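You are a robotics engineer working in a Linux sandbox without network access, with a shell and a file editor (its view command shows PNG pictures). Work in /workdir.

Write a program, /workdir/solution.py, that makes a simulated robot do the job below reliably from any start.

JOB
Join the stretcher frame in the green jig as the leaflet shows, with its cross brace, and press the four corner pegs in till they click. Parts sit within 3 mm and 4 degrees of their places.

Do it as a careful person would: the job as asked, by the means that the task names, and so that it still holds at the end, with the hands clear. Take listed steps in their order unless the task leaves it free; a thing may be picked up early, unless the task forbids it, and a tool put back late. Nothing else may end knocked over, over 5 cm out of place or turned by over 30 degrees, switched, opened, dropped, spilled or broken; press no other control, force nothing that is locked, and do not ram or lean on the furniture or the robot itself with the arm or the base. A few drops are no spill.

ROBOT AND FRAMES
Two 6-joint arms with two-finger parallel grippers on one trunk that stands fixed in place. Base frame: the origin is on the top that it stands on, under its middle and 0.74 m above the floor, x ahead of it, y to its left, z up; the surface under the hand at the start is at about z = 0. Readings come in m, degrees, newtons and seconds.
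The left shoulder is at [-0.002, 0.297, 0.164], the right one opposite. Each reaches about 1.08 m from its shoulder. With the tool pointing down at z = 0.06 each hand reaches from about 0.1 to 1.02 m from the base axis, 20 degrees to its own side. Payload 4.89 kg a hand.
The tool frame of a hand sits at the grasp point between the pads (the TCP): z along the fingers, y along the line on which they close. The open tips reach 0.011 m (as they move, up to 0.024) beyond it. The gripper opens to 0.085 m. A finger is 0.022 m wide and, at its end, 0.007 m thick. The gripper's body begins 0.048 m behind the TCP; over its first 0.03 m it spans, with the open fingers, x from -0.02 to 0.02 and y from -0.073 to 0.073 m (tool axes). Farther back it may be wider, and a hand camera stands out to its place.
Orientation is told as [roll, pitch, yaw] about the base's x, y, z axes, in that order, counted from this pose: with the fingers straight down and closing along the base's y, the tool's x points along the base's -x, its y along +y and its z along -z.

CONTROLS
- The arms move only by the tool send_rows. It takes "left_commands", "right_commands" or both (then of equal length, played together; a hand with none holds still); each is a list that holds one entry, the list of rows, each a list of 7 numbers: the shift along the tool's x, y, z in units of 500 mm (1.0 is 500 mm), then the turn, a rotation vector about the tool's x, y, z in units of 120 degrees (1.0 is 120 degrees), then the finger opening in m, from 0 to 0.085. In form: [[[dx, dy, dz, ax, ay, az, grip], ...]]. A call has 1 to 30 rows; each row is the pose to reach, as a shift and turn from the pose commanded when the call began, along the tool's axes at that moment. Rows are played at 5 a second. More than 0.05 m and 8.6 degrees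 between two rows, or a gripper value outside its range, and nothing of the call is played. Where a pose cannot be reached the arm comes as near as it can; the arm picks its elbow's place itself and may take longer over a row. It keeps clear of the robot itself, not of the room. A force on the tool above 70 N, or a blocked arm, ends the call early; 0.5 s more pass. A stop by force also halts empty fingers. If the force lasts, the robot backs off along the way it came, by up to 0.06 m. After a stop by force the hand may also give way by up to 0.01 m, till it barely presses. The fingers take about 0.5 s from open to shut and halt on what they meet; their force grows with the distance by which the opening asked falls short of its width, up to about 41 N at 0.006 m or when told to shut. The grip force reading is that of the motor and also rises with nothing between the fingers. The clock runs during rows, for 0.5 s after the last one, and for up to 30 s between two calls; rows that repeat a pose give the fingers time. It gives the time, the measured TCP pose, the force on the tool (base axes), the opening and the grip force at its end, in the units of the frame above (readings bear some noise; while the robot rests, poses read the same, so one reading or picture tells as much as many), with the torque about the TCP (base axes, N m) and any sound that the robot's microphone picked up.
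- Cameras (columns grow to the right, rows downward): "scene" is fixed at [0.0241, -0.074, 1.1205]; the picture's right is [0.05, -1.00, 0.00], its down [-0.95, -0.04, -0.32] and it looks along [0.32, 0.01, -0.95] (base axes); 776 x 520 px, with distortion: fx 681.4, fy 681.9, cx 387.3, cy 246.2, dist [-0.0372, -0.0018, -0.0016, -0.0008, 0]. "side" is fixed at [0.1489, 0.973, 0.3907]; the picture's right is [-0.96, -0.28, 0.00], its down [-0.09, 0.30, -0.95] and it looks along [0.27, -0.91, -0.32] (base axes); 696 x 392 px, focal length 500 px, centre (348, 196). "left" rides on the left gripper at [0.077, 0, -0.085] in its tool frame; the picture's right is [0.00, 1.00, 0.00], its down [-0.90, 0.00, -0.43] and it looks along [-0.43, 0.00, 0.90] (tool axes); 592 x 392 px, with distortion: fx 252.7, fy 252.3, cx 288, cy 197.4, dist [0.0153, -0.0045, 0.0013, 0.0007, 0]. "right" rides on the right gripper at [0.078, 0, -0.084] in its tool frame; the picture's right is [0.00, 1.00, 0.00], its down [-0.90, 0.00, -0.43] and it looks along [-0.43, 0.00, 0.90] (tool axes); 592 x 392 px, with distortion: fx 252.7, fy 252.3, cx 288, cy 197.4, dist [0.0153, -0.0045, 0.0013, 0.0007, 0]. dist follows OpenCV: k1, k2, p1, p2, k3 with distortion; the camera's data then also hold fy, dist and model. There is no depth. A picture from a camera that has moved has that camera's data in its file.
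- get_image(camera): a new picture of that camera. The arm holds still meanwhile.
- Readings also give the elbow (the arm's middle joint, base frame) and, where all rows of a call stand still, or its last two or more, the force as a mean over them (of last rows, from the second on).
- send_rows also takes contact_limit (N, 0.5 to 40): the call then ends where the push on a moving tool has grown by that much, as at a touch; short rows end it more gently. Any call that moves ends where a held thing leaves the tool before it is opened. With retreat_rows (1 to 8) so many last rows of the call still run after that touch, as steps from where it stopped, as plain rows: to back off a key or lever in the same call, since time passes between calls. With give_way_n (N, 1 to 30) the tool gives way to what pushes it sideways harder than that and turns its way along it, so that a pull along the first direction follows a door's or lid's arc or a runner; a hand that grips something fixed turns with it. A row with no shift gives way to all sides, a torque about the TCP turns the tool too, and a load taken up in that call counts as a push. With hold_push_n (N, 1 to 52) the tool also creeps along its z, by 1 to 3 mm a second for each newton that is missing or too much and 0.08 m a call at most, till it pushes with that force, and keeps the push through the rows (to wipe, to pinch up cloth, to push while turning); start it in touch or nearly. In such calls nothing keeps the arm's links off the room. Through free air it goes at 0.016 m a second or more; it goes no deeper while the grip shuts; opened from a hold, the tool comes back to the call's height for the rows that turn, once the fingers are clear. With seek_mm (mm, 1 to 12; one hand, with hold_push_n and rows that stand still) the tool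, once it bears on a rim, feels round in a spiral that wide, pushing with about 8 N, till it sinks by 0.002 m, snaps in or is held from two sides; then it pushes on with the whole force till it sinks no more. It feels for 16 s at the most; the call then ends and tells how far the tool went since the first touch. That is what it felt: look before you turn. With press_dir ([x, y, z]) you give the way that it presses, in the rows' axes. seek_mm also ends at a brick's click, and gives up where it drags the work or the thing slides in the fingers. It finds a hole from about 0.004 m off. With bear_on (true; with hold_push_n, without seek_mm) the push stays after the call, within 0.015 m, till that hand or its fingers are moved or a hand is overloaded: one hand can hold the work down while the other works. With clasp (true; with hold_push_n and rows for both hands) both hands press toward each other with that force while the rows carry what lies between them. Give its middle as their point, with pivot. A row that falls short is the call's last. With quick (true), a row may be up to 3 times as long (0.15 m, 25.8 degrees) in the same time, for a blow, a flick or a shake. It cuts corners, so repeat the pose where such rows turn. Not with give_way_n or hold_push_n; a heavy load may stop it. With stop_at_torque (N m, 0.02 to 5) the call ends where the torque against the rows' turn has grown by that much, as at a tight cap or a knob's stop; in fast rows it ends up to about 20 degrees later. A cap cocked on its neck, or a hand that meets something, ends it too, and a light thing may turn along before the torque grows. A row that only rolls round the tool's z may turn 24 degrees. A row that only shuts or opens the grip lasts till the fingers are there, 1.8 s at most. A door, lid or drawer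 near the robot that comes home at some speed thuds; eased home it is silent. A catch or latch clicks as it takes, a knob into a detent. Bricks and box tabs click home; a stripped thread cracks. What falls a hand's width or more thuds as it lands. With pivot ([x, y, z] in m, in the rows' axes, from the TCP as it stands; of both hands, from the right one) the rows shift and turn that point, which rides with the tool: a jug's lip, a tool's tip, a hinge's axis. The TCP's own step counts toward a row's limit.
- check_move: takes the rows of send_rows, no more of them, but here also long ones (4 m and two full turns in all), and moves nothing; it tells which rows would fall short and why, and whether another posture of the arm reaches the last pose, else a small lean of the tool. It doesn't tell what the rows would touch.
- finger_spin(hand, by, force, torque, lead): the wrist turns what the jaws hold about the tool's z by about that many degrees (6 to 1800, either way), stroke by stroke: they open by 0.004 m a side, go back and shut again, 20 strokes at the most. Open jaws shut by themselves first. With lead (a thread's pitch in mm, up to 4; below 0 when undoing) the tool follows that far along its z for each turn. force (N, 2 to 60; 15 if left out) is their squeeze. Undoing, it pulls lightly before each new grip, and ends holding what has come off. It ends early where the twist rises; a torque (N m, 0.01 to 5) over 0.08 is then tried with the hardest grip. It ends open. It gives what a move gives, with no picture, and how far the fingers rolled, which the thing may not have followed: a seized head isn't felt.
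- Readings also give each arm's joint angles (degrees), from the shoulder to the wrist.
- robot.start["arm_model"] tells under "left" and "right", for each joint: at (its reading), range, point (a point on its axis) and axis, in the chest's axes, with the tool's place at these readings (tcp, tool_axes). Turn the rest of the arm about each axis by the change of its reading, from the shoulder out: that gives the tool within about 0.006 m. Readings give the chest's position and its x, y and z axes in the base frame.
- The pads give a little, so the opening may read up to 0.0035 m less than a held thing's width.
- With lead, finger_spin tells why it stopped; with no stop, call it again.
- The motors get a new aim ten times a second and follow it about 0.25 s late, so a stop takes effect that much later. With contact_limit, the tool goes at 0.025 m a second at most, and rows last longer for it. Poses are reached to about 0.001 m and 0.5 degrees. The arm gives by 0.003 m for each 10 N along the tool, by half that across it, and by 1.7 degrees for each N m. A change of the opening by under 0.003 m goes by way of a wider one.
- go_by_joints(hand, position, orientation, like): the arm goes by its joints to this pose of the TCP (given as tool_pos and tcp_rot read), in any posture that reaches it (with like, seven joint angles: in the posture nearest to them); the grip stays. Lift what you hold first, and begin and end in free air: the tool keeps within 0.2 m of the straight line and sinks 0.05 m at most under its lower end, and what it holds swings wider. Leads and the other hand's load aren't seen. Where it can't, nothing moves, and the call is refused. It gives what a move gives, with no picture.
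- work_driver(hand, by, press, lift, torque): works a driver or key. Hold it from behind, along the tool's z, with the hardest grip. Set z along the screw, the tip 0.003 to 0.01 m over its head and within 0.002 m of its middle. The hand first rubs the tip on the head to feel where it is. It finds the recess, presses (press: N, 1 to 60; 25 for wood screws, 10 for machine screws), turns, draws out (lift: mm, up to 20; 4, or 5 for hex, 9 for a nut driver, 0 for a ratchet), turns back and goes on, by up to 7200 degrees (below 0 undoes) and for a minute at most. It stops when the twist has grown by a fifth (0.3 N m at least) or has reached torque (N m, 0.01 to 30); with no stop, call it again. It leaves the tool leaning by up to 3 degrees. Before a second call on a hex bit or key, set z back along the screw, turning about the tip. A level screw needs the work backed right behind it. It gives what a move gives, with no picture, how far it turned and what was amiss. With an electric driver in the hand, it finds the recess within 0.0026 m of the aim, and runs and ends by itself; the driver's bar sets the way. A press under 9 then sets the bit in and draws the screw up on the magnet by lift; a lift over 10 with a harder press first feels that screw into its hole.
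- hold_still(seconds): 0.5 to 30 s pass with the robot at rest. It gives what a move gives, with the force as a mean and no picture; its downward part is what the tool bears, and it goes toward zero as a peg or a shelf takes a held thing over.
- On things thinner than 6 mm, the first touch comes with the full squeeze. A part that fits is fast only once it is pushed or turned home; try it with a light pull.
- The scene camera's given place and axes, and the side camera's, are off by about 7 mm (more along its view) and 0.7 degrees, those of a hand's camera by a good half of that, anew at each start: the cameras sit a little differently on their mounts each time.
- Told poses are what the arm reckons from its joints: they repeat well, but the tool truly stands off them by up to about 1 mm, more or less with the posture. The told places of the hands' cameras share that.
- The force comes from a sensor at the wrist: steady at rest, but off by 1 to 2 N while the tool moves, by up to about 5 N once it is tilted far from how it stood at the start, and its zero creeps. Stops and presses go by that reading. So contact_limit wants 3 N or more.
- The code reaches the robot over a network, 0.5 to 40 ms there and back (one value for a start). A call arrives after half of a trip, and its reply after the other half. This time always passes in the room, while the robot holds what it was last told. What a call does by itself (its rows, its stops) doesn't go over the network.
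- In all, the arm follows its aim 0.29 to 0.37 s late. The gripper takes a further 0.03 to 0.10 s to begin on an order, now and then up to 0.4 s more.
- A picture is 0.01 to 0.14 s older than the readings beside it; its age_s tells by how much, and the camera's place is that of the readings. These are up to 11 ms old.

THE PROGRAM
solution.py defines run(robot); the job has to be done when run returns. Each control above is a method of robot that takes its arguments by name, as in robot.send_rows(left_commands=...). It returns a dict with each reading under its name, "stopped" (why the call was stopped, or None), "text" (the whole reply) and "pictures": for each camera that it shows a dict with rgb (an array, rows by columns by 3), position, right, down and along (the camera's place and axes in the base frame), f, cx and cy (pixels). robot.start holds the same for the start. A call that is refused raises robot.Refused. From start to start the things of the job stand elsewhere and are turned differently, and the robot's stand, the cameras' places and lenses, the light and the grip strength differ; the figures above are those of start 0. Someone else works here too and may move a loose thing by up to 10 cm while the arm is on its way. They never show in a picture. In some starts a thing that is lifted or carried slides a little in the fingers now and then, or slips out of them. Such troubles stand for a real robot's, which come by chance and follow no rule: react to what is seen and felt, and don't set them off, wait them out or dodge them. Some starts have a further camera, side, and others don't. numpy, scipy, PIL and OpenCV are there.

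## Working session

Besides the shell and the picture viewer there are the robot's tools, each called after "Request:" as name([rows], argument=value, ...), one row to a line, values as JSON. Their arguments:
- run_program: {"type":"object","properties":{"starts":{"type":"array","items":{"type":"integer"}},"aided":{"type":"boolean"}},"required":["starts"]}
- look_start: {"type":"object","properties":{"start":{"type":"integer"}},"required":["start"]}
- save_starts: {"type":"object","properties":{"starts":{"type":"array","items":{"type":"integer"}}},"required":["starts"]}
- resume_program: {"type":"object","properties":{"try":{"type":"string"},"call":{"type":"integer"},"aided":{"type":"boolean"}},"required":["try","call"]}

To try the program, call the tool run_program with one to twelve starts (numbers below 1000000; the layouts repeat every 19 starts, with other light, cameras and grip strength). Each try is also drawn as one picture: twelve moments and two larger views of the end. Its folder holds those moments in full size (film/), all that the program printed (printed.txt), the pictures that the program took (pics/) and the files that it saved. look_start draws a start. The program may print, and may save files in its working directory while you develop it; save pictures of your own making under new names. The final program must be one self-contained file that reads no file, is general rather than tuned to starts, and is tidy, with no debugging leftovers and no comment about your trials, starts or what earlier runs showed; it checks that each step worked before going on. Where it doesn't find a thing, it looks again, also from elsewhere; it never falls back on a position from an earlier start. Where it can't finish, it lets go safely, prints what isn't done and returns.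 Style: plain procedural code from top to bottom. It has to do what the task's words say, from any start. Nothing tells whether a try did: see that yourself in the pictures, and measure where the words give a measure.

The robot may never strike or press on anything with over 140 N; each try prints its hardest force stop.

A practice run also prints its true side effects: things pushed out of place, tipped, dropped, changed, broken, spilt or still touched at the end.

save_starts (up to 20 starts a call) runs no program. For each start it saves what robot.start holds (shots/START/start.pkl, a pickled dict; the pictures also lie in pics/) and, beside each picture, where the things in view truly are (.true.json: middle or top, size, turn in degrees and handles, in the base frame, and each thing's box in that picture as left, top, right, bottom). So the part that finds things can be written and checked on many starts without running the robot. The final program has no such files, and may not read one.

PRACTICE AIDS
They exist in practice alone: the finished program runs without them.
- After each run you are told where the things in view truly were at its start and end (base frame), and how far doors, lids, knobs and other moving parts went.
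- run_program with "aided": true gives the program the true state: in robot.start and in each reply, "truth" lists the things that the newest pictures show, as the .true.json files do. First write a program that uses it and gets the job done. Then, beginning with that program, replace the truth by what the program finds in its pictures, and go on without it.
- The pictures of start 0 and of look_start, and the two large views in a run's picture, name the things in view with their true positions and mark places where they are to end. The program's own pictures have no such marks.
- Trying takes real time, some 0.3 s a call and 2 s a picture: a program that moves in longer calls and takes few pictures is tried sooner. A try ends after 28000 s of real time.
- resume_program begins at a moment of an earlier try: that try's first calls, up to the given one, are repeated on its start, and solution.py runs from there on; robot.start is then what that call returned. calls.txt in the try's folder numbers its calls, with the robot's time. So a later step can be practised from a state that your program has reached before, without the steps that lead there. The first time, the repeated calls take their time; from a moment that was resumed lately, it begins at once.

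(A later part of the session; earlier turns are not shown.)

View /workdir/tmp/a.png

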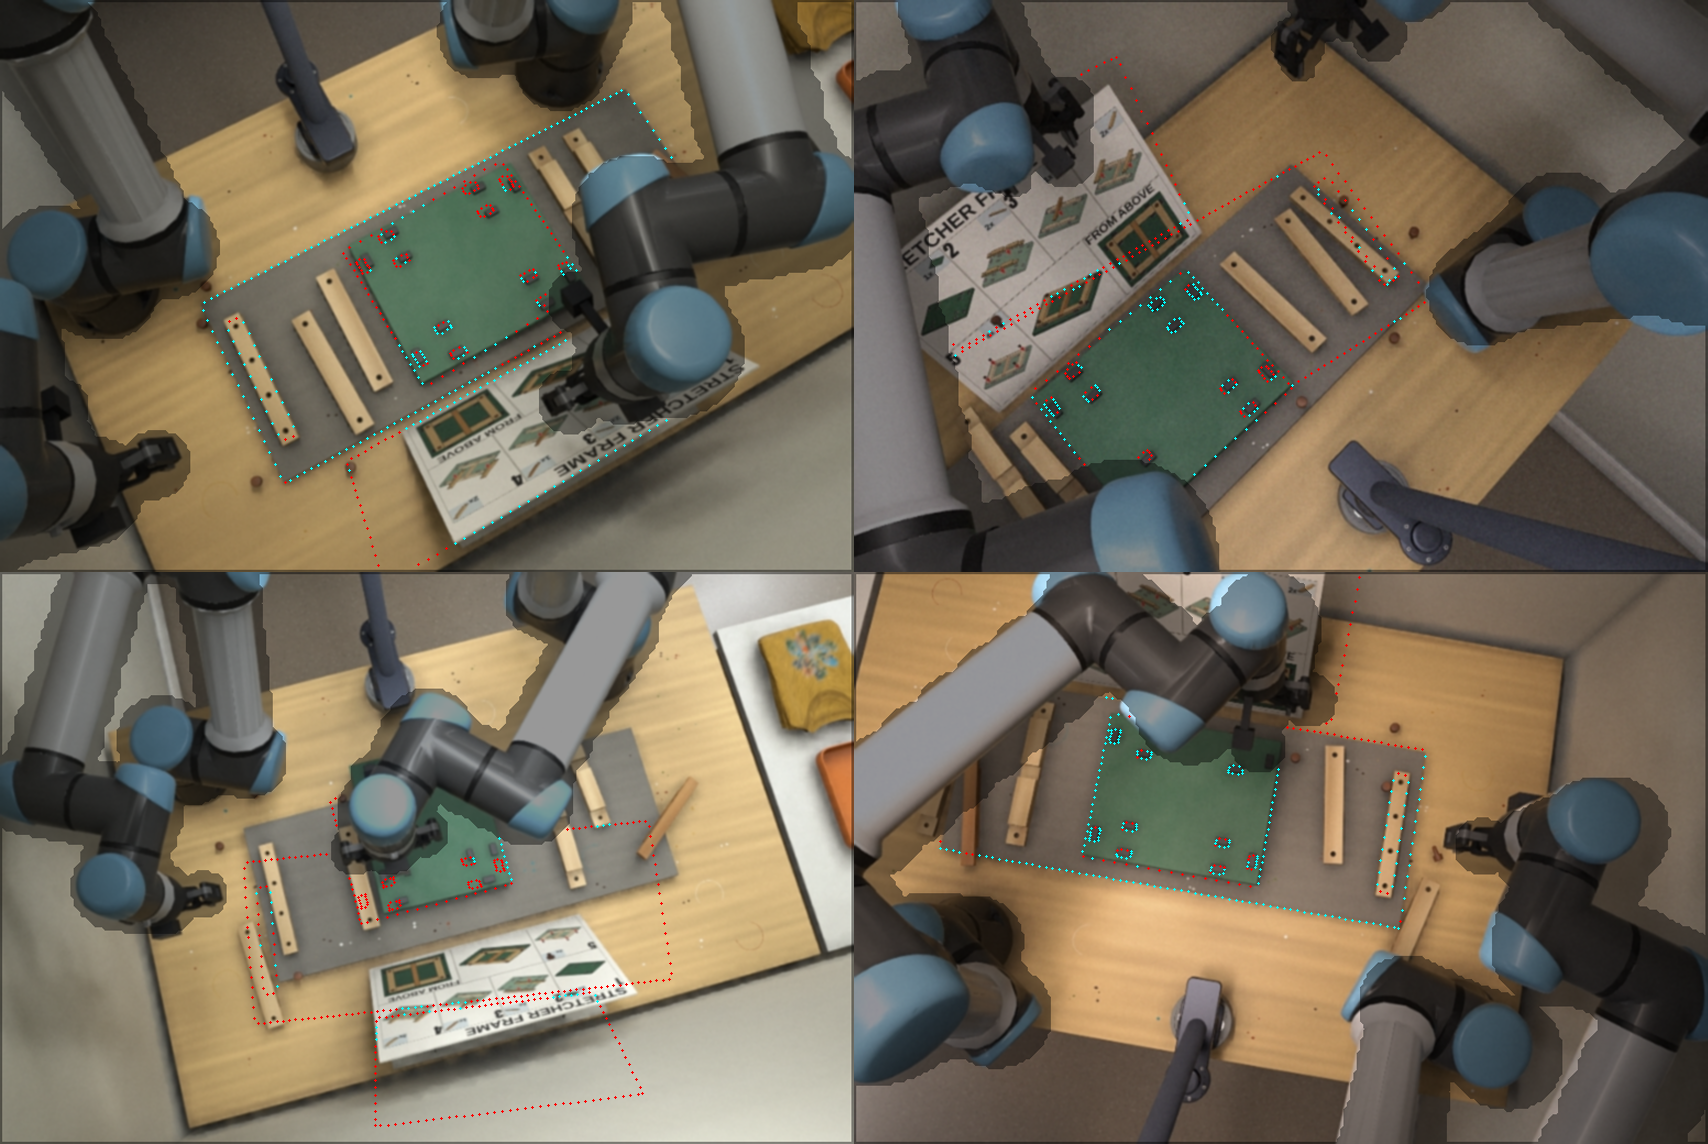

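```bash
cd /workdir; wc -l src/*.py; cat src/p2_*.py
```

```text
   289 src/p1_shapes.py
   312 src/p2_arms.py
   186 src/p3_pictures.py
   166 src/p4_room.py
   315 src/p5_parts.py
   244 src/p6_grasps.py
   211 src/p7_handling.py
   291 src/p8_frame.py
  2014 total
# ---------------------------------------------------------------- the arms
# A posture is six joint angles: pan, shoulder, elbow and three of the wrist. The right arm is
# the mirror image of the left one.

ARM_BASE = np.array([0.06, 0.42, 0.1638])
UPPER_ARM, FOREARM, WRIST_OFFSET, WRIST_LINK, TOOL_LENGTH = 0.425, 0.392, 0.134, 0.1, 0.242
JOINT_LOW = np.array([-165, -90, 12, -62, 22, -170])
JOINT_HIGH = np.array([165, 105, 156, 268, 158, 170])
MIRROR = {"left": np.eye(4), "right": np.diag([1.0, -1.0, 1.0, 1.0])}
UP = np.array([0.0, 0.0, 1.0])
RESTING = np.array([-8.0, -12.0, 104.0, 92.0, 90.0, 0.0])
FOLDED = np.array([98.0, 2.0, 22.0, 24.0, 90.0, 0.0])
TRAVEL_HEIGHT = 0.068
POST_FOOT = np.array([box((-0.13, 0.071), 0.029, (0, 0.11)), box(0.042, 0.051, (0, 0.055))])


def pan_axes(pan):
    """The level directions in which the arm reaches and in which its shoulder stands out."""
    sine, cosine, zero = np.sin(pan), np.cos(pan), np.zeros_like(pan)
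    return np.stack([cosine, -sine, zero], axis=-1), np.stack([-sine, -cosine, zero], axis=-1)


def arm_links(hand, postures):
    """For each posture: the tool's pose, and the links as (start, end, radius)."""
    pan, shoulder, elbow, bend, twist, roll = np.radians(np.atleast_2d(postures)).T[:, :, None]
    out, side = pan_axes(pan[:, 0])
    lean = shoulder + elbow - bend
    base = np.broadcast_to(ARM_BASE, out.shape)
    knee = base + UPPER_ARM * (np.sin(shoulder) * out + np.cos(shoulder) * UP)
    wrist = knee + FOREARM * (np.sin(shoulder + elbow) * out + np.cos(shoulder + elbow) * UP)
    link = np.cos(lean) * out - np.sin(lean) * UP
    z = np.cos(twist) * side - np.sin(twist) * (np.cos(lean) * UP + np.sin(lean) * out)
    x = np.sin(roll) * np.cross(z, link) - np.cos(roll) * link
    bend_point = wrist + WRIST_OFFSET * side
    twist_point = bend_point + WRIST_LINK * link
    tool = np.tile(np.eye(4), (len(out), 1, 1))
    tool[:, :3] = np.stack([x, np.cross(z, x), z, twist_point + TOOL_LENGTH * z], axis=-1)
    links = [(base - 0.13 * UP, base + 0.02 * UP, 0.08), (base, base + 0.145 * side, 0.062),
             (base + 0.138 * side, knee + 0.138 * side, 0.052),
             (knee + 0.015 * side, knee + 0.145 * side, 0.062),
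             (knee + 0.007 * side, wrist + 0.007 * side, 0.046), (wrist - 0.008 * side, bend_point, 0.047),
             (bend_point - 0.015 * link, twist_point, 0.045),
             (twist_point - 0.015 * z, twist_point + 0.15 * z, 0.042)]
    flip = np.diag(MIRROR[hand])[:3]
    return MIRROR[hand] @ tool @ MIRROR[hand], [(a * flip, b * flip, radius) for a, b, radius in links]


def postures_for(hand, tools):
    """The elbow-up posture for each pose of the tool; NaN where there is none within the limits."""
    tools = MIRROR[hand] @ np.reshape(tools, (-1, 4, 4)) @ MIRROR[hand]
    x, z = tools[:, :3, 0], tools[:, :3, 2]
    reach = tools[:, :3, 3] - TOOL_LENGTH * z - ARM_BASE
    with np.errstate(invalid="ignore"):
        pan = np.arctan2(-reach[:, 1], reach[:, 0]) - np.arcsin(WRIST_OFFSET / length(reach[:, :2]))
        out, side = pan_axes(pan)
        lean = np.arctan2(-dot(z, out), -z[:, 2])
        link = np.cos(lean)[:, None] * out - np.sin(lean)[:, None] * UP
        wrist = reach - WRIST_LINK * link
        far, high = dot(wrist, out), wrist[:, 2]
        elbow = np.arccos((far ** 2 + high ** 2 - UPPER_ARM ** 2 - FOREARM ** 2) / (2 * UPPER_ARM * FOREARM))
        shoulder = np.arctan2(far, high) - np.arctan2(FOREARM * np.sin(elbow), UPPER_ARM + FOREARM * np.cos(elbow))
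        twist = np.arccos(dot(z, side))
        roll = np.arctan2(np.sum(x * np.cross(z, link), axis=1), -dot(x, link))
    return np.degrees(np.stack([pan, shoulder, elbow, shoulder + elbow - lean, twist, roll], axis=1))


def arm_spheres(hand, postures, opening):
    """Spheres that cover the arm and its gripper: centres, radii and the number of each one's link."""
    tools, links = arm_links(hand, postures)
    centres, radii, numbers = [], [], []
    for number, (start, end, radius) in enumerate(links):
        count = int(length(end[0] - start[0]) / 0.045) + 2
        centres.append(start[:, None] + (end - start)[:, None] * np.linspace(0, 1, count)[:, None])
        radii += [radius] * count
        numbers += [number] * count
    half, tip = opening / 2, fingertip_reach(opening)
    gripper = [(0, 0, -0.068, 0.028), (0.045, 0, -0.11, 0.022), (0.083, 0, -0.098, 0.024)]
    for side in (-1, 1):
        gripper += [(0, side * (half + 0.004), tip - 0.010, 0.013), (0, side * (half + 0.008), tip - 0.03, 0.016),
                    (0, side * (half * 0.6 + 0.026), -0.05, 0.025)]
    centres.append(apply(tools, np.array(gripper)[:, :3]))
    radii += [sphere[3] for sphere in gripper]
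    numbers += [len(links)] * len(gripper)
    return np.concatenate(centres, axis=1), np.array(radii), np.array(numbers)


def sphere_gaps(centres, radii, other_centres, other_radii):
    squares = (dot(centres, centres)[..., :, None] + dot(other_centres, other_centres)[..., None, :]
               - 2 * centres @ np.swapaxes(other_centres, -1, -2))
    return (np.sqrt(np.maximum(squares, 0)) - radii[:, None] - other_radii).min(axis=(-1, -2))


def distance_to_room(world, points):
    """Distance from each point to the walls, the leaflet and the post between the arms."""
    walls = np.minimum(points[..., 1] - world.right_wall, world.far_wall - points[..., 0])
    leaflet = box_distance(apply(inverse(world.leaflet.pose), points), (SHEET + [(0, 0, 0), (0.2, 0, 0)])[None])
    foot = box_distance(points, POST_FOOT)
    pole = box_distance(apply(turn("y", 15), points), box((-0.07, 0.04), 0.03, (0, 1.2))[None])
    return np.minimum(np.minimum(walls, leaflet), np.minimum(foot, pole - np.clip(points[..., 2] * 0.1, 0, 0.035)))


def load_spheres(load, tools):
    """Spheres round a part whose pose is given in the tool's frame."""
    along = np.linspace(-1, 1, 9) * (load.shape.bounds[1, 0] - 0.008) if load.shape is not PEG else [0]
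    return apply(tools @ load.pose, [(x, 0, 0) for x in along]), np.full(len(along), 0.018)


def spare_room(world, hand, postures, other_posture=None, load=None, meeting=False, opening=0.06):
    """For each posture, by how much the arm stays clear of the room and the robot beyond the margins.

    The things on the table are left to finger_room, and so is the other gripper when the hands meet.
    """
    postures, other, load = np.atleast_2d(postures), OTHER[hand], load or world.held[hand]
    valid = ~np.isnan(postures).any(axis=1)
    postures = np.where(valid[:, None], postures, RESTING)
    other_posture = posture(world, other) if other_posture is None else other_posture
    centres, radii, numbers = arm_spheres(hand, postures, opening)
    others, other_radii, other_numbers = arm_spheres(other, other_posture, 0.06)

    def links(first, last):
        chosen = (numbers >= first) & (numbers <= last)
        return centres[:, chosen], radii[chosen]

    other_arm = (others[:, other_numbers < 8], other_radii[other_numbers < 8]) if meeting else (others, other_radii)
    gaps = [(distance_to_room(world, links(2, 8)[0]) - links(2, 8)[1]).min(axis=1) - world.room_margin,
            (links(2, 7)[0][..., 2] - links(2, 7)[1]).min(axis=1) - 0.03,
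            sphere_gaps(*links(6, 8), *links(0, 2)) - 0.02,
            sphere_gaps(*links(8, 8), *links(4, 4)) - 0.02,
            sphere_gaps(*links(0, 7), others, other_radii) - 0.035,
            sphere_gaps(*links(8, 8), *other_arm) - 0.02,
            np.minimum(postures - JOINT_LOW, JOINT_HIGH - postures).min(axis=1) * 0.004]
    if load:
        spheres = load_spheres(load, arm_links(hand, postures)[0])
        gaps += [(distance_to_room(world, spheres[0]) - spheres[1]).min(axis=1),
                 sphere_gaps(*spheres, *links(0, 4)) - 0.005, sphere_gaps(*spheres, *other_arm) - 0.005]
    if world.held[other] and not meeting:
        gaps.append(sphere_gaps(centres, radii, *load_spheres(world.held[other], arm_links(other, other_posture)[0])) - 0.01)
    return np.where(valid, np.min(gaps, axis=0), -1.0)


def travel_room(world, hand, postures, other_posture=None):
    """Like spare_room, with the whole arm and its load kept above the things on the table."""
    centres, radii, numbers = arm_spheres(hand, postures, finger_gap(world, hand))
    gaps = [spare_room(world, hand, postures, other_posture),
            (centres[:, numbers >= 2, 2] - radii[numbers >= 2]).min(axis=1) - TRAVEL_HEIGHT]
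    if world.held[hand]:
        centres, radii = load_spheres(world.held[hand], arm_links(hand, postures)[0])
        gaps += [(centres[..., 2] - radii).min(axis=1) - TRAVEL_HEIGHT + 0.002,
                 (distance_to_room(world, centres) - radii).min(axis=1) - 0.02]
    return np.min(gaps, axis=0)


# ---------------------------------------------------------------- moving

def tool_pose(world, hand):
    rotation = Rotation.from_euler("xyz", world.readings[hand + "_tcp_rot"], degrees=True).as_matrix()
    return pose(world.readings[hand + "_tool_pos"], rotation) @ DOWN


def posture(world, hand):
    return postures_for(hand, tool_pose(world, hand))[0]


def finger_gap(world, hand):
    return world.readings[hand + "_finger_gap"]


def as_rows(world, hand, start, tools):
    """The command that leads through the poses. Its turns run on past half a turn without a jump."""
    rows, turned = [], np.zeros(3)
    for tool in tools:
        moved, short_way = np.split(to_twist(inverse(start) @ tool), 2)
        turned = min(short_way, short_way - 2 * np.pi * unit(short_way), key=lambda way: length(way - turned))
        rows.append([*(moved / 0.5).tolist(), *(np.degrees(turned) / 120).tolist(), world.opening[hand]])
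    return {hand + "_commands": [rows]}


def play(world, hand, tools, **options):
    """Moves the tool through the poses and lets it settle. Tells whether it was stopped."""
    start, goal, tools = tool_pose(world, hand), tools[-1], list(tools) + [tools[-1]] * 2
    while tools:
        count = len(tools) if len(tools) <= 20 else 18
        world.readings = world.robot.send_rows(**as_rows(world, hand, start, tools[:count]), **options)
        world.heard += str(world.readings.get("heard", ""))
        start, tools = tools[count - 1], tools[count:]
        if "out of reach" in world.readings["text"]:
            world.refused[hand].append(postures_for(hand, goal)[0])
            raise Setback("the %s arm fell short" % hand)
        if world.readings["stopped"]:
            return True
    return False


def robot_agrees(world, hand, tools, then):
    """Whether the robot's own check finds that the tool can pass through the poses, and then go on to one or two more."""
    some = [tools[k] for k in np.unique(np.linspace(0, len(tools) - 1, 30 - 5 * len(then)).round().astype(int))]
    for goal in then:
        some += [some[-1] @ from_twist(to_twist(inverse(some[-1]) @ goal) * k / 5) for k in range(1, 6)]
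    try:
        reply = world.robot.check_move(**as_rows(world, hand, tool_pose(world, hand), some))
    except world.robot.Refused:
        return True
    return "would fall short" not in reply["text"]


def poses_between(start, goal, step=0.044):
    distance, angle = apart(start, goal)
    count = int(max(distance / step, angle / 7.7)) + 1
    twist = to_twist(inverse(start) @ goal)
    return [start @ from_twist(twist * k / count) for k in range(1, count + 1)]


def move_straight(world, hand, goal, step=0.04, **options):
    return play(world, hand, poses_between(tool_pose(world, hand), goal, step), **options)


def move_exactly(world, hand, goal):
    """A short straight move, corrected till the readings agree with the goal."""
    for _ in range(3):
        distance, angle = apart(tool_pose(world, hand), goal)
        if distance < 0.00025 and angle < 0.12:
            break
        if move_straight(world, hand, goal, step=0.02):
            raise Setback("a short move was stopped")


def set_opening(world, hand, opening):
    world.opening[hand] = float(opening)
    play(world, hand, [tool_pose(world, hand)])


def postures_along(waypoints):
    legs = [np.linspace(a, b, int(np.abs(b - a).max() / 2.5) + 2)[1:] for a, b in zip(waypoints, waypoints[1:])]
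    return np.concatenate([waypoints[:1]] + legs)


def possible_routes(world, hand, start, goal):
    """The straight way between two postures, then ever wider detours."""
    yield np.array([start, goal])
    generator = np.random.default_rng(0)
    for spread, stops, by_way_of_rest in ((6, 1, 0), (15, 1, 0), (15, 2, 0), (30, 1, 0), (30, 2, 0), (15, 1, 1),
                                          (15, 3, 1), (45, 2, 0), (30, 3, 1), (45, 3, 0)):
        detours = generator.normal(0, spread, (80, stops + 2, 6)) * (1, 0.6, 1, 1, 0.4, 0.4)
        detours[:, :, 3] += detours[:, :, 1] + detours[:, :, 2] - 0.6 * detours[:, :, 3]
        detours[:, [0, -1]] = 0
        nearness = 1 - np.abs(np.linspace(-1, 1, stops + 2))
        group = np.linspace(start, goal, stops + 2) + detours + by_way_of_rest * np.outer(nearness, RESTING - (start + goal) / 2)
        clear = (travel_room(world, hand, group[:, 1:-1].reshape(-1, 6)) > 0).reshape(len(group), -1).all(axis=1)
        yield from sorted(group[clear], key=lambda route: length(np.diff(route, axis=0)).sum())[:25]


def find_route(world, hand, goal, then=()):
    """Postures that lead to the goal posture clear of everything, or None."""
    start, refusals = posture(world, hand), 0
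    at_ends = travel_room(world, hand, np.array([start, goal])) - 0.002
    for route in possible_routes(world, hand, start, goal):
        postures = postures_along(route)
        from_ends = np.abs(postures[:, None] - route[[0, -1]]).max(axis=2)
        needed = np.minimum(at_ends + from_ends * 0.0002, 0.012 * refusals - 0.002).min(axis=1)
        if refusals < 3 and (travel_room(world, hand, postures) >= needed).all():
            if robot_agrees(world, hand, arm_links(hand, postures)[0], then):
                return postures
            refusals += 1
    return None


def follow_route(world, hand, postures):
    tools = arm_links(hand, postures)[0]
    kept = [tool_pose(world, hand)]
    for here, ahead in zip(tools, tools[1:]):
        distance, angle = apart(kept[-1], ahead)
        if distance > 0.043 or angle > 7.6:
            kept += poses_between(kept[-1], here)
    if play(world, hand, kept[1:] + poses_between(kept[-1], tools[-1])):
        world.room_margin += 0.01 * ("blocked" in world.readings["stopped"])
        raise Setback("the %s arm was stopped: %s" % (hand, world.readings["stopped"]))
    if apart(tool_pose(world, hand), tools[-1])[0] > 0.002:
        move_straight(world, hand, tools[-1])


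def go_to_posture(world, hand, goal):
    route = find_route(world, hand, goal)
    if route is None:
        raise NoWay("there is no clear way for the %s arm" % hand)
    follow_route(world, hand, route)


def step_aside(world, hand, aside):
    """Takes the arm to a posture out of the way. If the other one hems it in, that goes to rest first."""
    try:
        go_to_posture(world, hand, aside)
    except NoWay:
        go_to_posture(world, OTHER[hand], RESTING)
        go_to_posture(world, hand, aside)


def travel(world, hand, tool, then=()):
    """Takes the tool to a pose, after moving the other arm aside if it is in the way there or then."""
    postures, opening = postures_for(hand, [tool, *then]), world.held[hand].width if world.held[hand] else world.opening[hand]
    choices = [(aside, spare_room(world, hand, postures, aside, opening=min(opening, 0.06)).min())
               for aside in (None, RESTING, FOLDED)]
    enough = max(min(max(room for _, room in choices) - 0.001, 0.008), -0.01)
    for aside in [aside for aside, room in choices if room >= enough]:
        if aside is not None:
            step_aside(world, OTHER[hand], aside)
        route = find_route(world, hand, postures[0], then)
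        if route is not None:
            return follow_route(world, hand, route)
    world.refused[hand].append(postures[-1])
    raise NoWay("there is no clear way for the %s arm" % hand)
```

```bash
cd /workdir; cat src/p1_*.py src/p4_*.py
```

```text
"""Joins the stretcher frame in its jig: long bars, cross brace, short bars, corner pegs.

Lengths are in metres and angles in degrees. A pose is a 4 x 4 matrix in the base frame,
unless it is said to be relative to something else. Parts are found by fitting the edges of
their shapes to the hand cameras' pictures.
"""
from itertools import chain, islice, product
from types import SimpleNamespace as Record

import cv2
import numpy as np
from scipy.spatial.transform import Rotation

HANDS = ("left", "right")
OTHER = {"left": "right", "right": "left"}


class Setback(Exception):
    """A step did not work out. It can be tried again after a new look."""


class NoWay(Setback):
    """An arm has no clear way to where it should go."""


# ---------------------------------------------------------------- poses

def pose(position=(0, 0, 0), rotation=np.eye(3)):
    matrix = np.eye(4)
    matrix[:3, :3], matrix[:3, 3] = rotation, position
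    return matrix


def shift(x=0.0, y=0.0, z=0.0):
    return pose((x, y, z))


def turn(axis, degrees):
    i, j = {"x": (1, 2), "y": (2, 0), "z": (0, 1)}[axis]
    matrix = np.eye(4)
    matrix[i, i] = matrix[j, j] = np.cos(np.radians(degrees))
    matrix[j, i] = np.sin(np.radians(degrees))
    matrix[i, j] = -matrix[j, i]
    return matrix


def from_twist(twist):
    return pose(twist[:3], Rotation.from_rotvec(twist[3:]).as_matrix())


def to_twist(matrix):
    return np.concatenate([matrix[:3, 3], Rotation.from_matrix(matrix[:3, :3]).as_rotvec()])


def inverse(matrix):
    return np.linalg.inv(matrix)


def apply(matrix, points):
    """The points moved by a pose, or by each of a stack of poses."""
    moved = np.asarray(points, float) @ np.swapaxes(matrix[..., :3, :3], -1, -2)
    return moved + (matrix[:3, 3] if matrix.ndim == 2 else matrix[..., None, :3, 3])


def dot(first, second):
    return np.einsum("...i,...i->...", first, second)


def length(vectors):
    return np.sqrt(dot(vectors, vectors))


def unit(vectors):
    return vectors / (length(vectors)[..., None] + 1e-12)


def heading(matrix):
    return np.degrees(np.arctan2(matrix[1, 0], matrix[0, 0]))


def apart(first, second):
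    """Distance and angle between two poses."""
    twist = to_twist(inverse(first) @ second)
    return length(twist[:3]), np.degrees(length(twist[3:]))


DOWN = turn("y", 180)


# ---------------------------------------------------------------- shapes
# A shape has boxes that fill it and edge samples: point, tangent, the normals of both faces, tone.

def box(x, y, z):
    """A box from its three ranges; a single number is a half width."""
    return np.transpose([sorted(r) if np.ndim(r) else (-r, r) for r in (x, y, z)])


def line_samples(start, end, face_a, face_b, spacing):
    start, end = np.array(start, float), np.array(end, float)
    count = max(1, round(length(end - start) / spacing))
    return [(start + (end - start) * (k + 0.6) / (count + 0.2), unit(end - start), face_a, face_b)
            for k in range(count)]


def prism_samples(profile, sides, spacing):
    """The convex edges of a counterclockwise (x, z) profile that is drawn out along y."""
    corners = np.array([(x, 0, z) for x, z in profile], float)
    runs = unit(np.roll(corners, -1, axis=0) - corners)
    faces = np.cross((0, 1, 0), runs)
    samples = []
    for k, corner in enumerate(corners):
        following = corners[(k + 1) % len(corners)]
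        for y, outward in zip(sides, (-1, 1)):
            samples += line_samples(corner + (0, y, 0), following + (0, y, 0),
                                    faces[k], (0, outward, 0), spacing)
        if runs[k - 1] @ faces[k] > 0:
            samples += line_samples(corner + (0, sides[0], 0), corner + (0, sides[1], 0),
                                    faces[k - 1], faces[k], spacing * 0.6)
    return samples


def box_samples(corners, spacing):
    (x0, y0, z0), (x1, y1, z1) = corners
    return prism_samples([(x0, z0), (x1, z0), (x1, z1), (x0, z1)], (y0, y1), spacing)


def radial(degrees):
    return np.array([np.cos(np.radians(degrees)), np.sin(np.radians(degrees)), 0.0])


def hole_samples(x, z, radius, up):
    return [((x, 0, z) + radius * radial(a), radial(a + 90), (0, 0, up), (0, 0, up))
            for a in range(0, 360, 45)]


def turned_samples(profile):
    """The convex edges of a (radius, z) profile, running upward, that is spun round z."""
    runs, samples = unit(np.diff(profile, axis=0)), []
    for angle, k in product(range(0, 360, 20), range(len(runs))):
        start, end = (radius * radial(angle) + (0, 0, z) for radius, z in profile[k:k + 2])
        below, face, left, right = (up * radial(angle + aside) - (0, 0, out) for (out, up), aside in
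                                    ((runs[k - 1], 0), (runs[k], 0), (runs[k], -10), (runs[k], 10)))
        if k and (end - start) @ below < 0:
            samples.append((start, radial(angle + 90), below, face))
        if end[2] > start[2]:
            samples += line_samples(start, end, left, right, 0.003)
    return samples


def cylinder_boxes(radius, low, high):
    return [box(*(radius * radial(a)[:2]), (low, high)) for a in (20, 45, 70)]


def surface_points(boxes, spacing):
    """Points that cover the faces of the boxes."""
    points = []
    for low, high in boxes:
        ticks = [np.linspace(a, b, int((b - a) / spacing) + 2) for a, b in zip(low, high)]
        grid = np.stack(np.meshgrid(*ticks), axis=-1).reshape(-1, 3)
        points.append(grid[(np.isclose(grid, low) | np.isclose(grid, high)).any(axis=1)])
    return np.concatenate(points)


def outline(samples, tone):
    """The samples, to be used only on the outline: that mix of red, green and blue is higher inside."""
    return [(*sample, tone) for sample in samples]


def make_shape(name, boxes, samples):
    boxes = np.array(boxes)
    bounds = np.array([boxes[:, 0].min(axis=0), boxes[:, 1].max(axis=0)])
    samples = np.array([(*sample, (0, 0, 0))[:5] for sample in samples], float)
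    return Record(name=name, boxes=boxes, bounds=bounds, samples=samples, surface=surface_points(boxes, 0.008))


def bar_shape(name, half_length, half_width, lap_side, notch=0.0, hole=0.0):
    """A bar along x whose ends are cut to half its thickness on the side lap_side (+1: top)."""
    shoulder, h = half_length - LAP, BAR_HEIGHT / 2
    steps = [(half_length, 0), (shoulder, 0), (shoulder, h)]
    if notch:
        steps += [(notch, h), (notch, 0)]
    profile = [(half_length, -h)] + steps + [(-x, z) for x, z in steps[::-1]] + [(-half_length, -h)]
    profile = [(x, z * lap_side) for x, z in profile[::lap_side]]
    samples, dense = (prism_samples(profile, (-half_width, half_width), spacing) for spacing in (0.011, 0.005))
    boxes, holes = [box(half_length, half_width, (-h * lap_side, 0))], []
    for end in (-1, 1):
        inner = notch if notch else -shoulder
        boxes.append(box((end * inner, end * shoulder), half_width, h))
        for z, up in ((0, lap_side), (-h * lap_side, -lap_side)) if hole else ():
            holes += hole_samples(end * (half_length - half_width), z, hole, up)
    shape = make_shape(name, boxes, samples + holes)
    shape.close_up = make_shape(name, boxes, dense + holes)
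    return shape


BAR_HEIGHT, LAP = 0.018, 0.0325
CORNER_X, CORNER_Y = 0.111, 0.0855
LONG_BAR = bar_shape("long bar", 0.127, 0.016, 1, notch=0.0117, hole=0.0042)
SHORT_BAR = bar_shape("short bar", 0.1015, 0.016, -1, hole=0.0045)
BRACE = bar_shape("cross brace", 0.1015, 0.011, -1)

# The peg's origin is under its head, and its z points from the shaft to the head. It lies either
# level on its head or at a slope on rim and tip.
HEAD_RADIUS, HEAD_HEIGHT, SHAFT_RADIUS, SHAFT_LENGTH, PEG_SLOPE = 0.008, 0.011, 0.004, 0.016, 17.5
PEG_PROFILE = np.array([(0, -15.9), (1.6, -15.9), (3.2, -14.4), (3.75, -12.3), (3.75, 0), (7.7, 0), (7.7, 10.8), (0, 10.8)]) / 1000
PEG = make_shape("peg", cylinder_boxes(0.0077, 0, 0.0108) + cylinder_boxes(0.0037, -0.013, 0) + [box(0.001, 0.001, (-0.0159, 0))],
                 outline(turned_samples(PEG_PROFILE), (1, -1.6, 0)))
PEG.surface, PEG.close_up = PEG.samples[:, 0], PEG

# The origins of jig and board are in the middle of their top faces.
BOARD_HEIGHT, PLATE_HEIGHT, BLOCK_HEIGHT = 0.014, 0.020, 0.0075
PLATE = box(0.1492, 0.1244, (-PLATE_HEIGHT, 0))
BLOCKS = [box((sx * x0, sx * x1), (sy * y0, sy * y1), (0, BLOCK_HEIGHT))
          for sx, sy in product((-1, 1), repeat=2)
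          for x0, x1, y0, y1 in ((0.0681, 0.0901, 0.1021, 0.1151), (0.0681, 0.0901, 0.0564, 0.0689),
                                 (0.1278, 0.1406, 0.0739, 0.0971))]
JIG = make_shape("jig", [PLATE] + BLOCKS, outline(box_samples(PLATE, 0.02), (-1, 1, 0))
                 + outline([s for block in BLOCKS for s in box_samples(block, 0.01)], (1, -1.5, 0)))
SLAB, RACK = box(0.155, 0.4, (-BOARD_HEIGHT, 0)), box(0.1015, (-0.3747, -0.3487), (0, 0.018))
BOARD = make_shape("board", [SLAB, RACK], outline(box_samples(SLAB, 0.02), (-1, 0, 1)) + box_samples(RACK, 0.02))

# The leaflet's origin is in the middle of its lower edge, and its z runs up the leaning sheet.
SHEET, LEAFLET_LEAN = box((0, 0.003), 0.21, (0, 0.3)), 30.0
PRINTED_PART = SHEET + [(0, 0, 0.025), (0, 0, 0)]
LEAFLET = make_shape("leaflet", [SHEET], outline(box_samples(SHEET, 0.02), (0, 0, 1)))


WIDE_OPEN = 0.085


def fingertip_reach(opening):
    """How far the fingertips stand beyond the TCP; they swing on links as they open."""
    return 0.024 - 0.0572 + np.sqrt(0.0572 ** 2 - (opening / 2 - 0.006) ** 2)


def gripper_boxes(opening):
    """The fingers, their links and the gripper's body, in the tool's frame."""
    half, tip = opening / 2, fingertip_reach(opening)
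    boxes = [box(0.021, 0.04, (-0.08, -0.048))]
    for side in (-1, 1):
        boxes += [box(half_x, (side * half, side * (half + thickness)), (tip - 0.04, tip - back))
                  for half_x, thickness, back in ((0.011, 0.0075, 0), (0.0075, 0.0145, 0.006), (0.008, 0.021, 0.014))]
        boxes += [box(0.02, (side * half * 0.6, side * (half + 0.032)), (tip - 0.06, tip - 0.036)),
                  box(0.02, (side * 0.01, side * (0.062 + half * 0.26)), (-0.09, tip - 0.055))]
    return np.array(boxes)


WRIST_AND_CAMERA = np.array([box(0.038, 0.038, (-0.16, -0.095)), box((0.03, 0.102), 0.022, (-0.122, -0.078))])


def box_distance(points, boxes):
    """Signed distance from each point to the nearest box."""
    nearest, columns = np.inf, np.moveaxis(points, -1, 0).copy()
    for low, high in boxes:
        beyond = np.array([np.maximum(a - column, column - b) for column, a, b in zip(columns, low, high)])
        outside = np.sqrt(np.sum(np.maximum(beyond, 0) ** 2, axis=0))
        nearest = np.minimum(nearest, outside + np.minimum(beyond.max(axis=0), 0))
    return nearest


def rays_hit(points, target, boxes, behind=False):
    """Whether a box lies between each point and the target or, with behind, anywhere on that line."""
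    starts, rays = points.T[:, None].copy(), (target - points).T[:, None].copy() + 1e-12
    first = (boxes[:, 0].T[..., None] + 0.0002 - starts) / rays
    second = (boxes[:, 1].T[..., None] - 0.0002 - starts) / rays
    enter, leave = np.minimum(first, second).max(axis=0), np.maximum(first, second).min(axis=0)
    return ((enter < leave) & (enter < 1) & (behind | (leave > 0))).any(axis=0)


def thing(shape, place):
    return Record(shape=shape, pose=place, tries=0)


def known_things(world, leave_out=None):
    """Everything that is known to lie on the table."""
    things = [world.board, world.jig, *world.joined, *world.loose]
    return [item for item in things if item is not leave_out]


def distance_to_things(points, things):
    """Distance from each point to the nearest of the things or to the table."""
    nearest = points[..., 2].copy()
    for item in things:
        local = apply(inverse(item.pose), points)
        near = box_distance(local, item.shape.bounds[None]) < nearest
        nearest[near] = np.minimum(nearest[near], box_distance(local[near], item.shape.boxes))
    return nearest


# ---------------------------------------------------------------- the room, the jig and the cameras

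MOUNT_SPREAD = np.array([0.005, 0.005, 0.005, 0.008, 0.008, 0.008])
POSE_SPREAD = np.array([0.0004, 0.0004, 0.0004, 0.001, 0.001, 0.001])
MAP_STEP = 0.005
MAP = np.stack(np.meshgrid(np.arange(-0.15, 0.95, MAP_STEP), np.arange(-0.9, 0.9, MAP_STEP), [0.0]), axis=-1)[:, :, 0]


def colour_map(views, height, more, less, limit):
    """Seen from above: up to 1 where one colour outweighs another by the limit, down to -1 where not."""
    total, count = 0, 0
    for view in views:
        pixels = project(view, MAP + (0, 0, height))
        colours, seen = np.log(read_at(view.rgb, pixels) + 10), read_at(view.free, pixels)
        total += seen * np.clip((colours[..., more] - colours[..., less] - limit) * 12, -1, 1)
        count += seen
    return total / np.maximum(count, 1)


def best_rectangle(evidence, half_sizes, rim, headings, allowed=True):
    """The pose of the rectangle with the most evidence in it and the least in the rim round it."""
    ticks = np.arange(-90, 91) * MAP_STEP
    offsets = np.stack(np.meshgrid(ticks, ticks, [0.0]), axis=-1)[:, :, 0]
    best = -np.inf, None
    for angle in headings:
        local = np.abs(apply(turn("z", -angle), offsets))[..., :2]
        kernel = 2.0 * (local < half_sizes).all(axis=-1) - (local < np.add(half_sizes, rim)).all(axis=-1)
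        sums = np.where(allowed, cv2.filter2D(evidence.astype(float), -1, kernel, borderType=cv2.BORDER_CONSTANT), -np.inf)
        if sums.max() > best[0]:
            best = sums.max(), pose(MAP.reshape(-1, 3)[sums.argmax()]) @ turn("z", angle)
    return best[1]


def find_jig(views):
    height = BOARD_HEIGHT + PLATE_HEIGHT
    green = colour_map(views, height, 1, 0, 0.1).clip(-0.15)
    return thing(JIG, shift(z=height) @ best_rectangle(green, PLATE[1, :2], 0.02, range(0, 180, 3)))


def find_room(world, views):
    """Finds the board under the jig, the leaflet behind it and the walls at the table's edges."""
    wood = colour_map(views, 0.005, 0, 2, 0.48)
    grey = cv2.morphologyEx(-wood, cv2.MORPH_CLOSE, np.ones((9, 9)))
    near_jig = length(MAP - world.jig.pose[:3, 3]) < 0.25
    slab = best_rectangle(grey, SLAB[1, :2], 0.03, range(-12, 13, 2), near_jig)
    world.board = thing(BOARD, shift(z=BOARD_HEIGHT) @ slab)
    refit(views, world.board, [world.jig], ON_ITS_FACE, (8, 5, 3, 2))

    ahead, aside, _ = apply(inverse(world.board.pose), MAP).transpose(2, 0, 1)
    behind = ahead - SLAB[1, 0]
    strip = best_rectangle(np.where(behind > 0.005, -wood, 0) * np.exp(-5 * behind), (0.02, SHEET[1, 1]), (0, 0.06),
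                           [heading(world.board.pose)], (behind > 0.03) & (behind < 0.12) & (np.abs(aside) < 0.3))
    world.leaflet = thing(LEAFLET, strip @ shift(x=-0.02) @ turn("y", LEAFLET_LEAN))
    refit(views, world.leaflet, [world.board, world.jig], np.array([0.005, 0.01, 0.005, 0.01, 0.01, 0.02]))

    beside_leaflet = np.abs(MAP[..., 1] - strip[1, 3]) > SHEET[1, 1] + 0.07
    to_the_right = np.where((aside < -SLAB[1, 1]) & (np.abs(ahead) < 0.3), wood, 0).sum(axis=1)
    to_the_back = np.where((behind > 0) & (np.abs(aside) < 0.55) & beside_leaflet, wood, 0).sum(axis=0)
    world.right_wall = MAP[::-1, 0, 1][np.cumsum(to_the_right[::-1]).argmax()] - 0.008
    world.far_wall = MAP[0, :, 0][np.cumsum(to_the_back).argmax()] + 0.01


VIEW_TURNS = np.array([turn("z", yaw) @ turn("y", pitch) @ turn("x", roll) @ DOWN for yaw, pitch, roll in
                       product(range(0, 360, 15), (-30, -15, 0, 15, 30, 45), (-25, 0, 25))])


def viewpoints(world, hand, points, distance, earlier):
    """Poses of the tool from which its camera sees the points, each with its worth."""
    mount = world.mounts[hand].pose
    aim = apply(mount, distance * unit(np.array([0, -0.27, 1])))
    tools = pose(points.mean(axis=0)) @ VIEW_TURNS @ pose(-aim)
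    postures = postures_for(hand, tools)
    tools, postures = (each[~np.isnan(postures).any(axis=1)] for each in (tools, postures))
    if not len(tools):
        return []
    cameras = tools @ mount
    x, y, z = apply(inverse(cameras), points).transpose(2, 0, 1)
    centres, radii, numbers = arm_spheres(hand, postures, WIDE_OPEN)
    seen = (np.abs(x) < 1.05 * z) & (y > -0.7 * z) & (y < 0.1 * z)
    seen &= ~spheres_in_sight(cameras[:, :3, 3], points, centres[:, numbers < 6], radii[numbers < 6])
    sight = unit(cameras[:, None, :3, 3] - points)
    gain, turned = np.ones(seen.shape), np.ones(len(tools))
    for view in earlier:
        change = length(sight - unit(camera_pose(view)[:3, 3] - points))
        gain = np.minimum(gain, np.where(read_at(view.free, project(view, points)) > 0.5, change, 1).clip(max=1))
        turned = np.minimum(turned, length(cameras[:, :3, 0] - camera_pose(view)[:3, 0]) / 1.4)
    gain = np.minimum(gain, 0.6) + 0.4 * (gain == 1)
    effort = np.abs(postures - posture(world, hand)) @ (1, 1, 1, 0.5, 0.5, 0.2)
    worth = (seen * gain * np.minimum(sight[..., 2] + 0.15, 1)).mean(axis=1) + 0.15 * turned - 0.0005 * effort
    worth -= 0.25 * (travel_room(world, hand, postures, RESTING) < 0.004)
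    usable = (travel_room(world, hand, postures, FOLDED) > 0.004) & (tools[:, 0, 3] > 0.08)
    return zip(worth[usable], tools[usable])


def look_at(world, points, distance, earlier=(), hands=HANDS):
    """A picture that shows many of the points, and from another side than the earlier ones.

    The longer the work has made no progress, the more freely the viewpoint is chosen.
    """
    generator, freedom = np.random.default_rng(world.idle_steps), 0.01 * np.clip(world.idle_steps - 6, 0, 6)
    options = [(value - 0.3 * extra + freedom * generator.normal(), hand, tool)
               for hand in hands if not world.held[hand] for extra in (0, 0.07, 0.15)
               for value, tool in viewpoints(world, hand, points, distance + extra, earlier)]
    for _, hand, tool in sorted(options, key=lambda option: -option[0])[:60:4]:
        try:
            travel(world, hand, tool)
        except NoWay:
            continue
        if world.opening[hand] < WIDE_OPEN:
            set_opening(world, hand, WIDE_OPEN)
        return take_view(world, hand)
    raise Setback("no camera gets a view of that place")


def look_from_two_sides(world, points, distance, earlier=()):
    first = look_at(world, points, distance, earlier)
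    return [first, look_at(world, points, distance, [*earlier, first])]


def patch(centre, half_x, half_y):
    """A grid of points round the origin of a pose."""
    return apply(centre, [(x, y, 0) for x in np.linspace(-half_x, half_x, 6) for y in np.linspace(-half_y, half_y, 6)])


def calibrate(world, hand):
    """Finds how the hand's camera sits on its mount, from pictures of the jig."""
    told, views = world.mounts[hand].pose, []
    for distance in (0.3, 0.2, 0.24, 0.16, 0.2, 0.28, 0.18, 0.24):
        views.append(look_at(world, patch(world.jig.pose, 0.14, 0.115), distance, views, [hand]))
        if agreement(views[-1:], world.jig, [])[0] < 0.3 and len(views) in (1, 5):
            views, world.jig = views[-1:], find_jig(views[-1:])
        world.mounts[hand].pose = told
        adjust(views, [world.jig], [], [([world.jig], ON_ITS_FACE), ([world.mounts[hand]], MOUNT_SPREAD)],
               (20, 14, 9, 6, 4, 3, 2, 2))
        if len(views) >= 4 and min(agreement([view], world.jig, [])[0] for view in views) > 0.55:
            return views
    raise Setback("the %s camera does not show the jig clearly" % hand)


def learn_the_room(world):
    """Finds the fixed things roughly, calibrates the cameras, and finds them again more exactly."""
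    overview, mount = [take_view(world, "scene")], world.mounts["scene"]
    world.jig = find_jig(overview)
    find_room(world, overview)
    views = calibrate(world, "left") + calibrate(world, "right")
    overview.append(take_view(world, "scene"))
    mount.pose = world.jig.pose @ inverse(nearest_turn(find_jig(overview).pose, world.jig.pose)) @ mount.pose
    adjust(overview, [world.jig], [], [([mount], MOUNT_SPREAD * 2)], (6, 4, 3, 2))
    find_room(world, overview)
    world.room_margin -= 0.02
    return views + overview[1:]


def refine_cameras(world, views):
    """Fits mounts, jig and board to all the views, allowing for the arms' small errors of pose."""
    unknowns = [([item], ON_ITS_FACE) for item in (world.jig, world.board)]
    unknowns += [([world.mounts[camera]], MOUNT_SPREAD) for camera in (*HANDS, "scene")]
    unknowns += [([view], POSE_SPREAD) for view in views if view.camera in HANDS]
    adjust(views, [world.jig, world.board], [world.jig] + world.loose, unknowns, (6, 3, 2))


def nearest_turn(place, like):
    """The pose, or the same turned half round, whichever is more like the other."""
    return place if place[:3, 0] @ like[:3, 0] > 0 else place @ turn("z", 180)
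```

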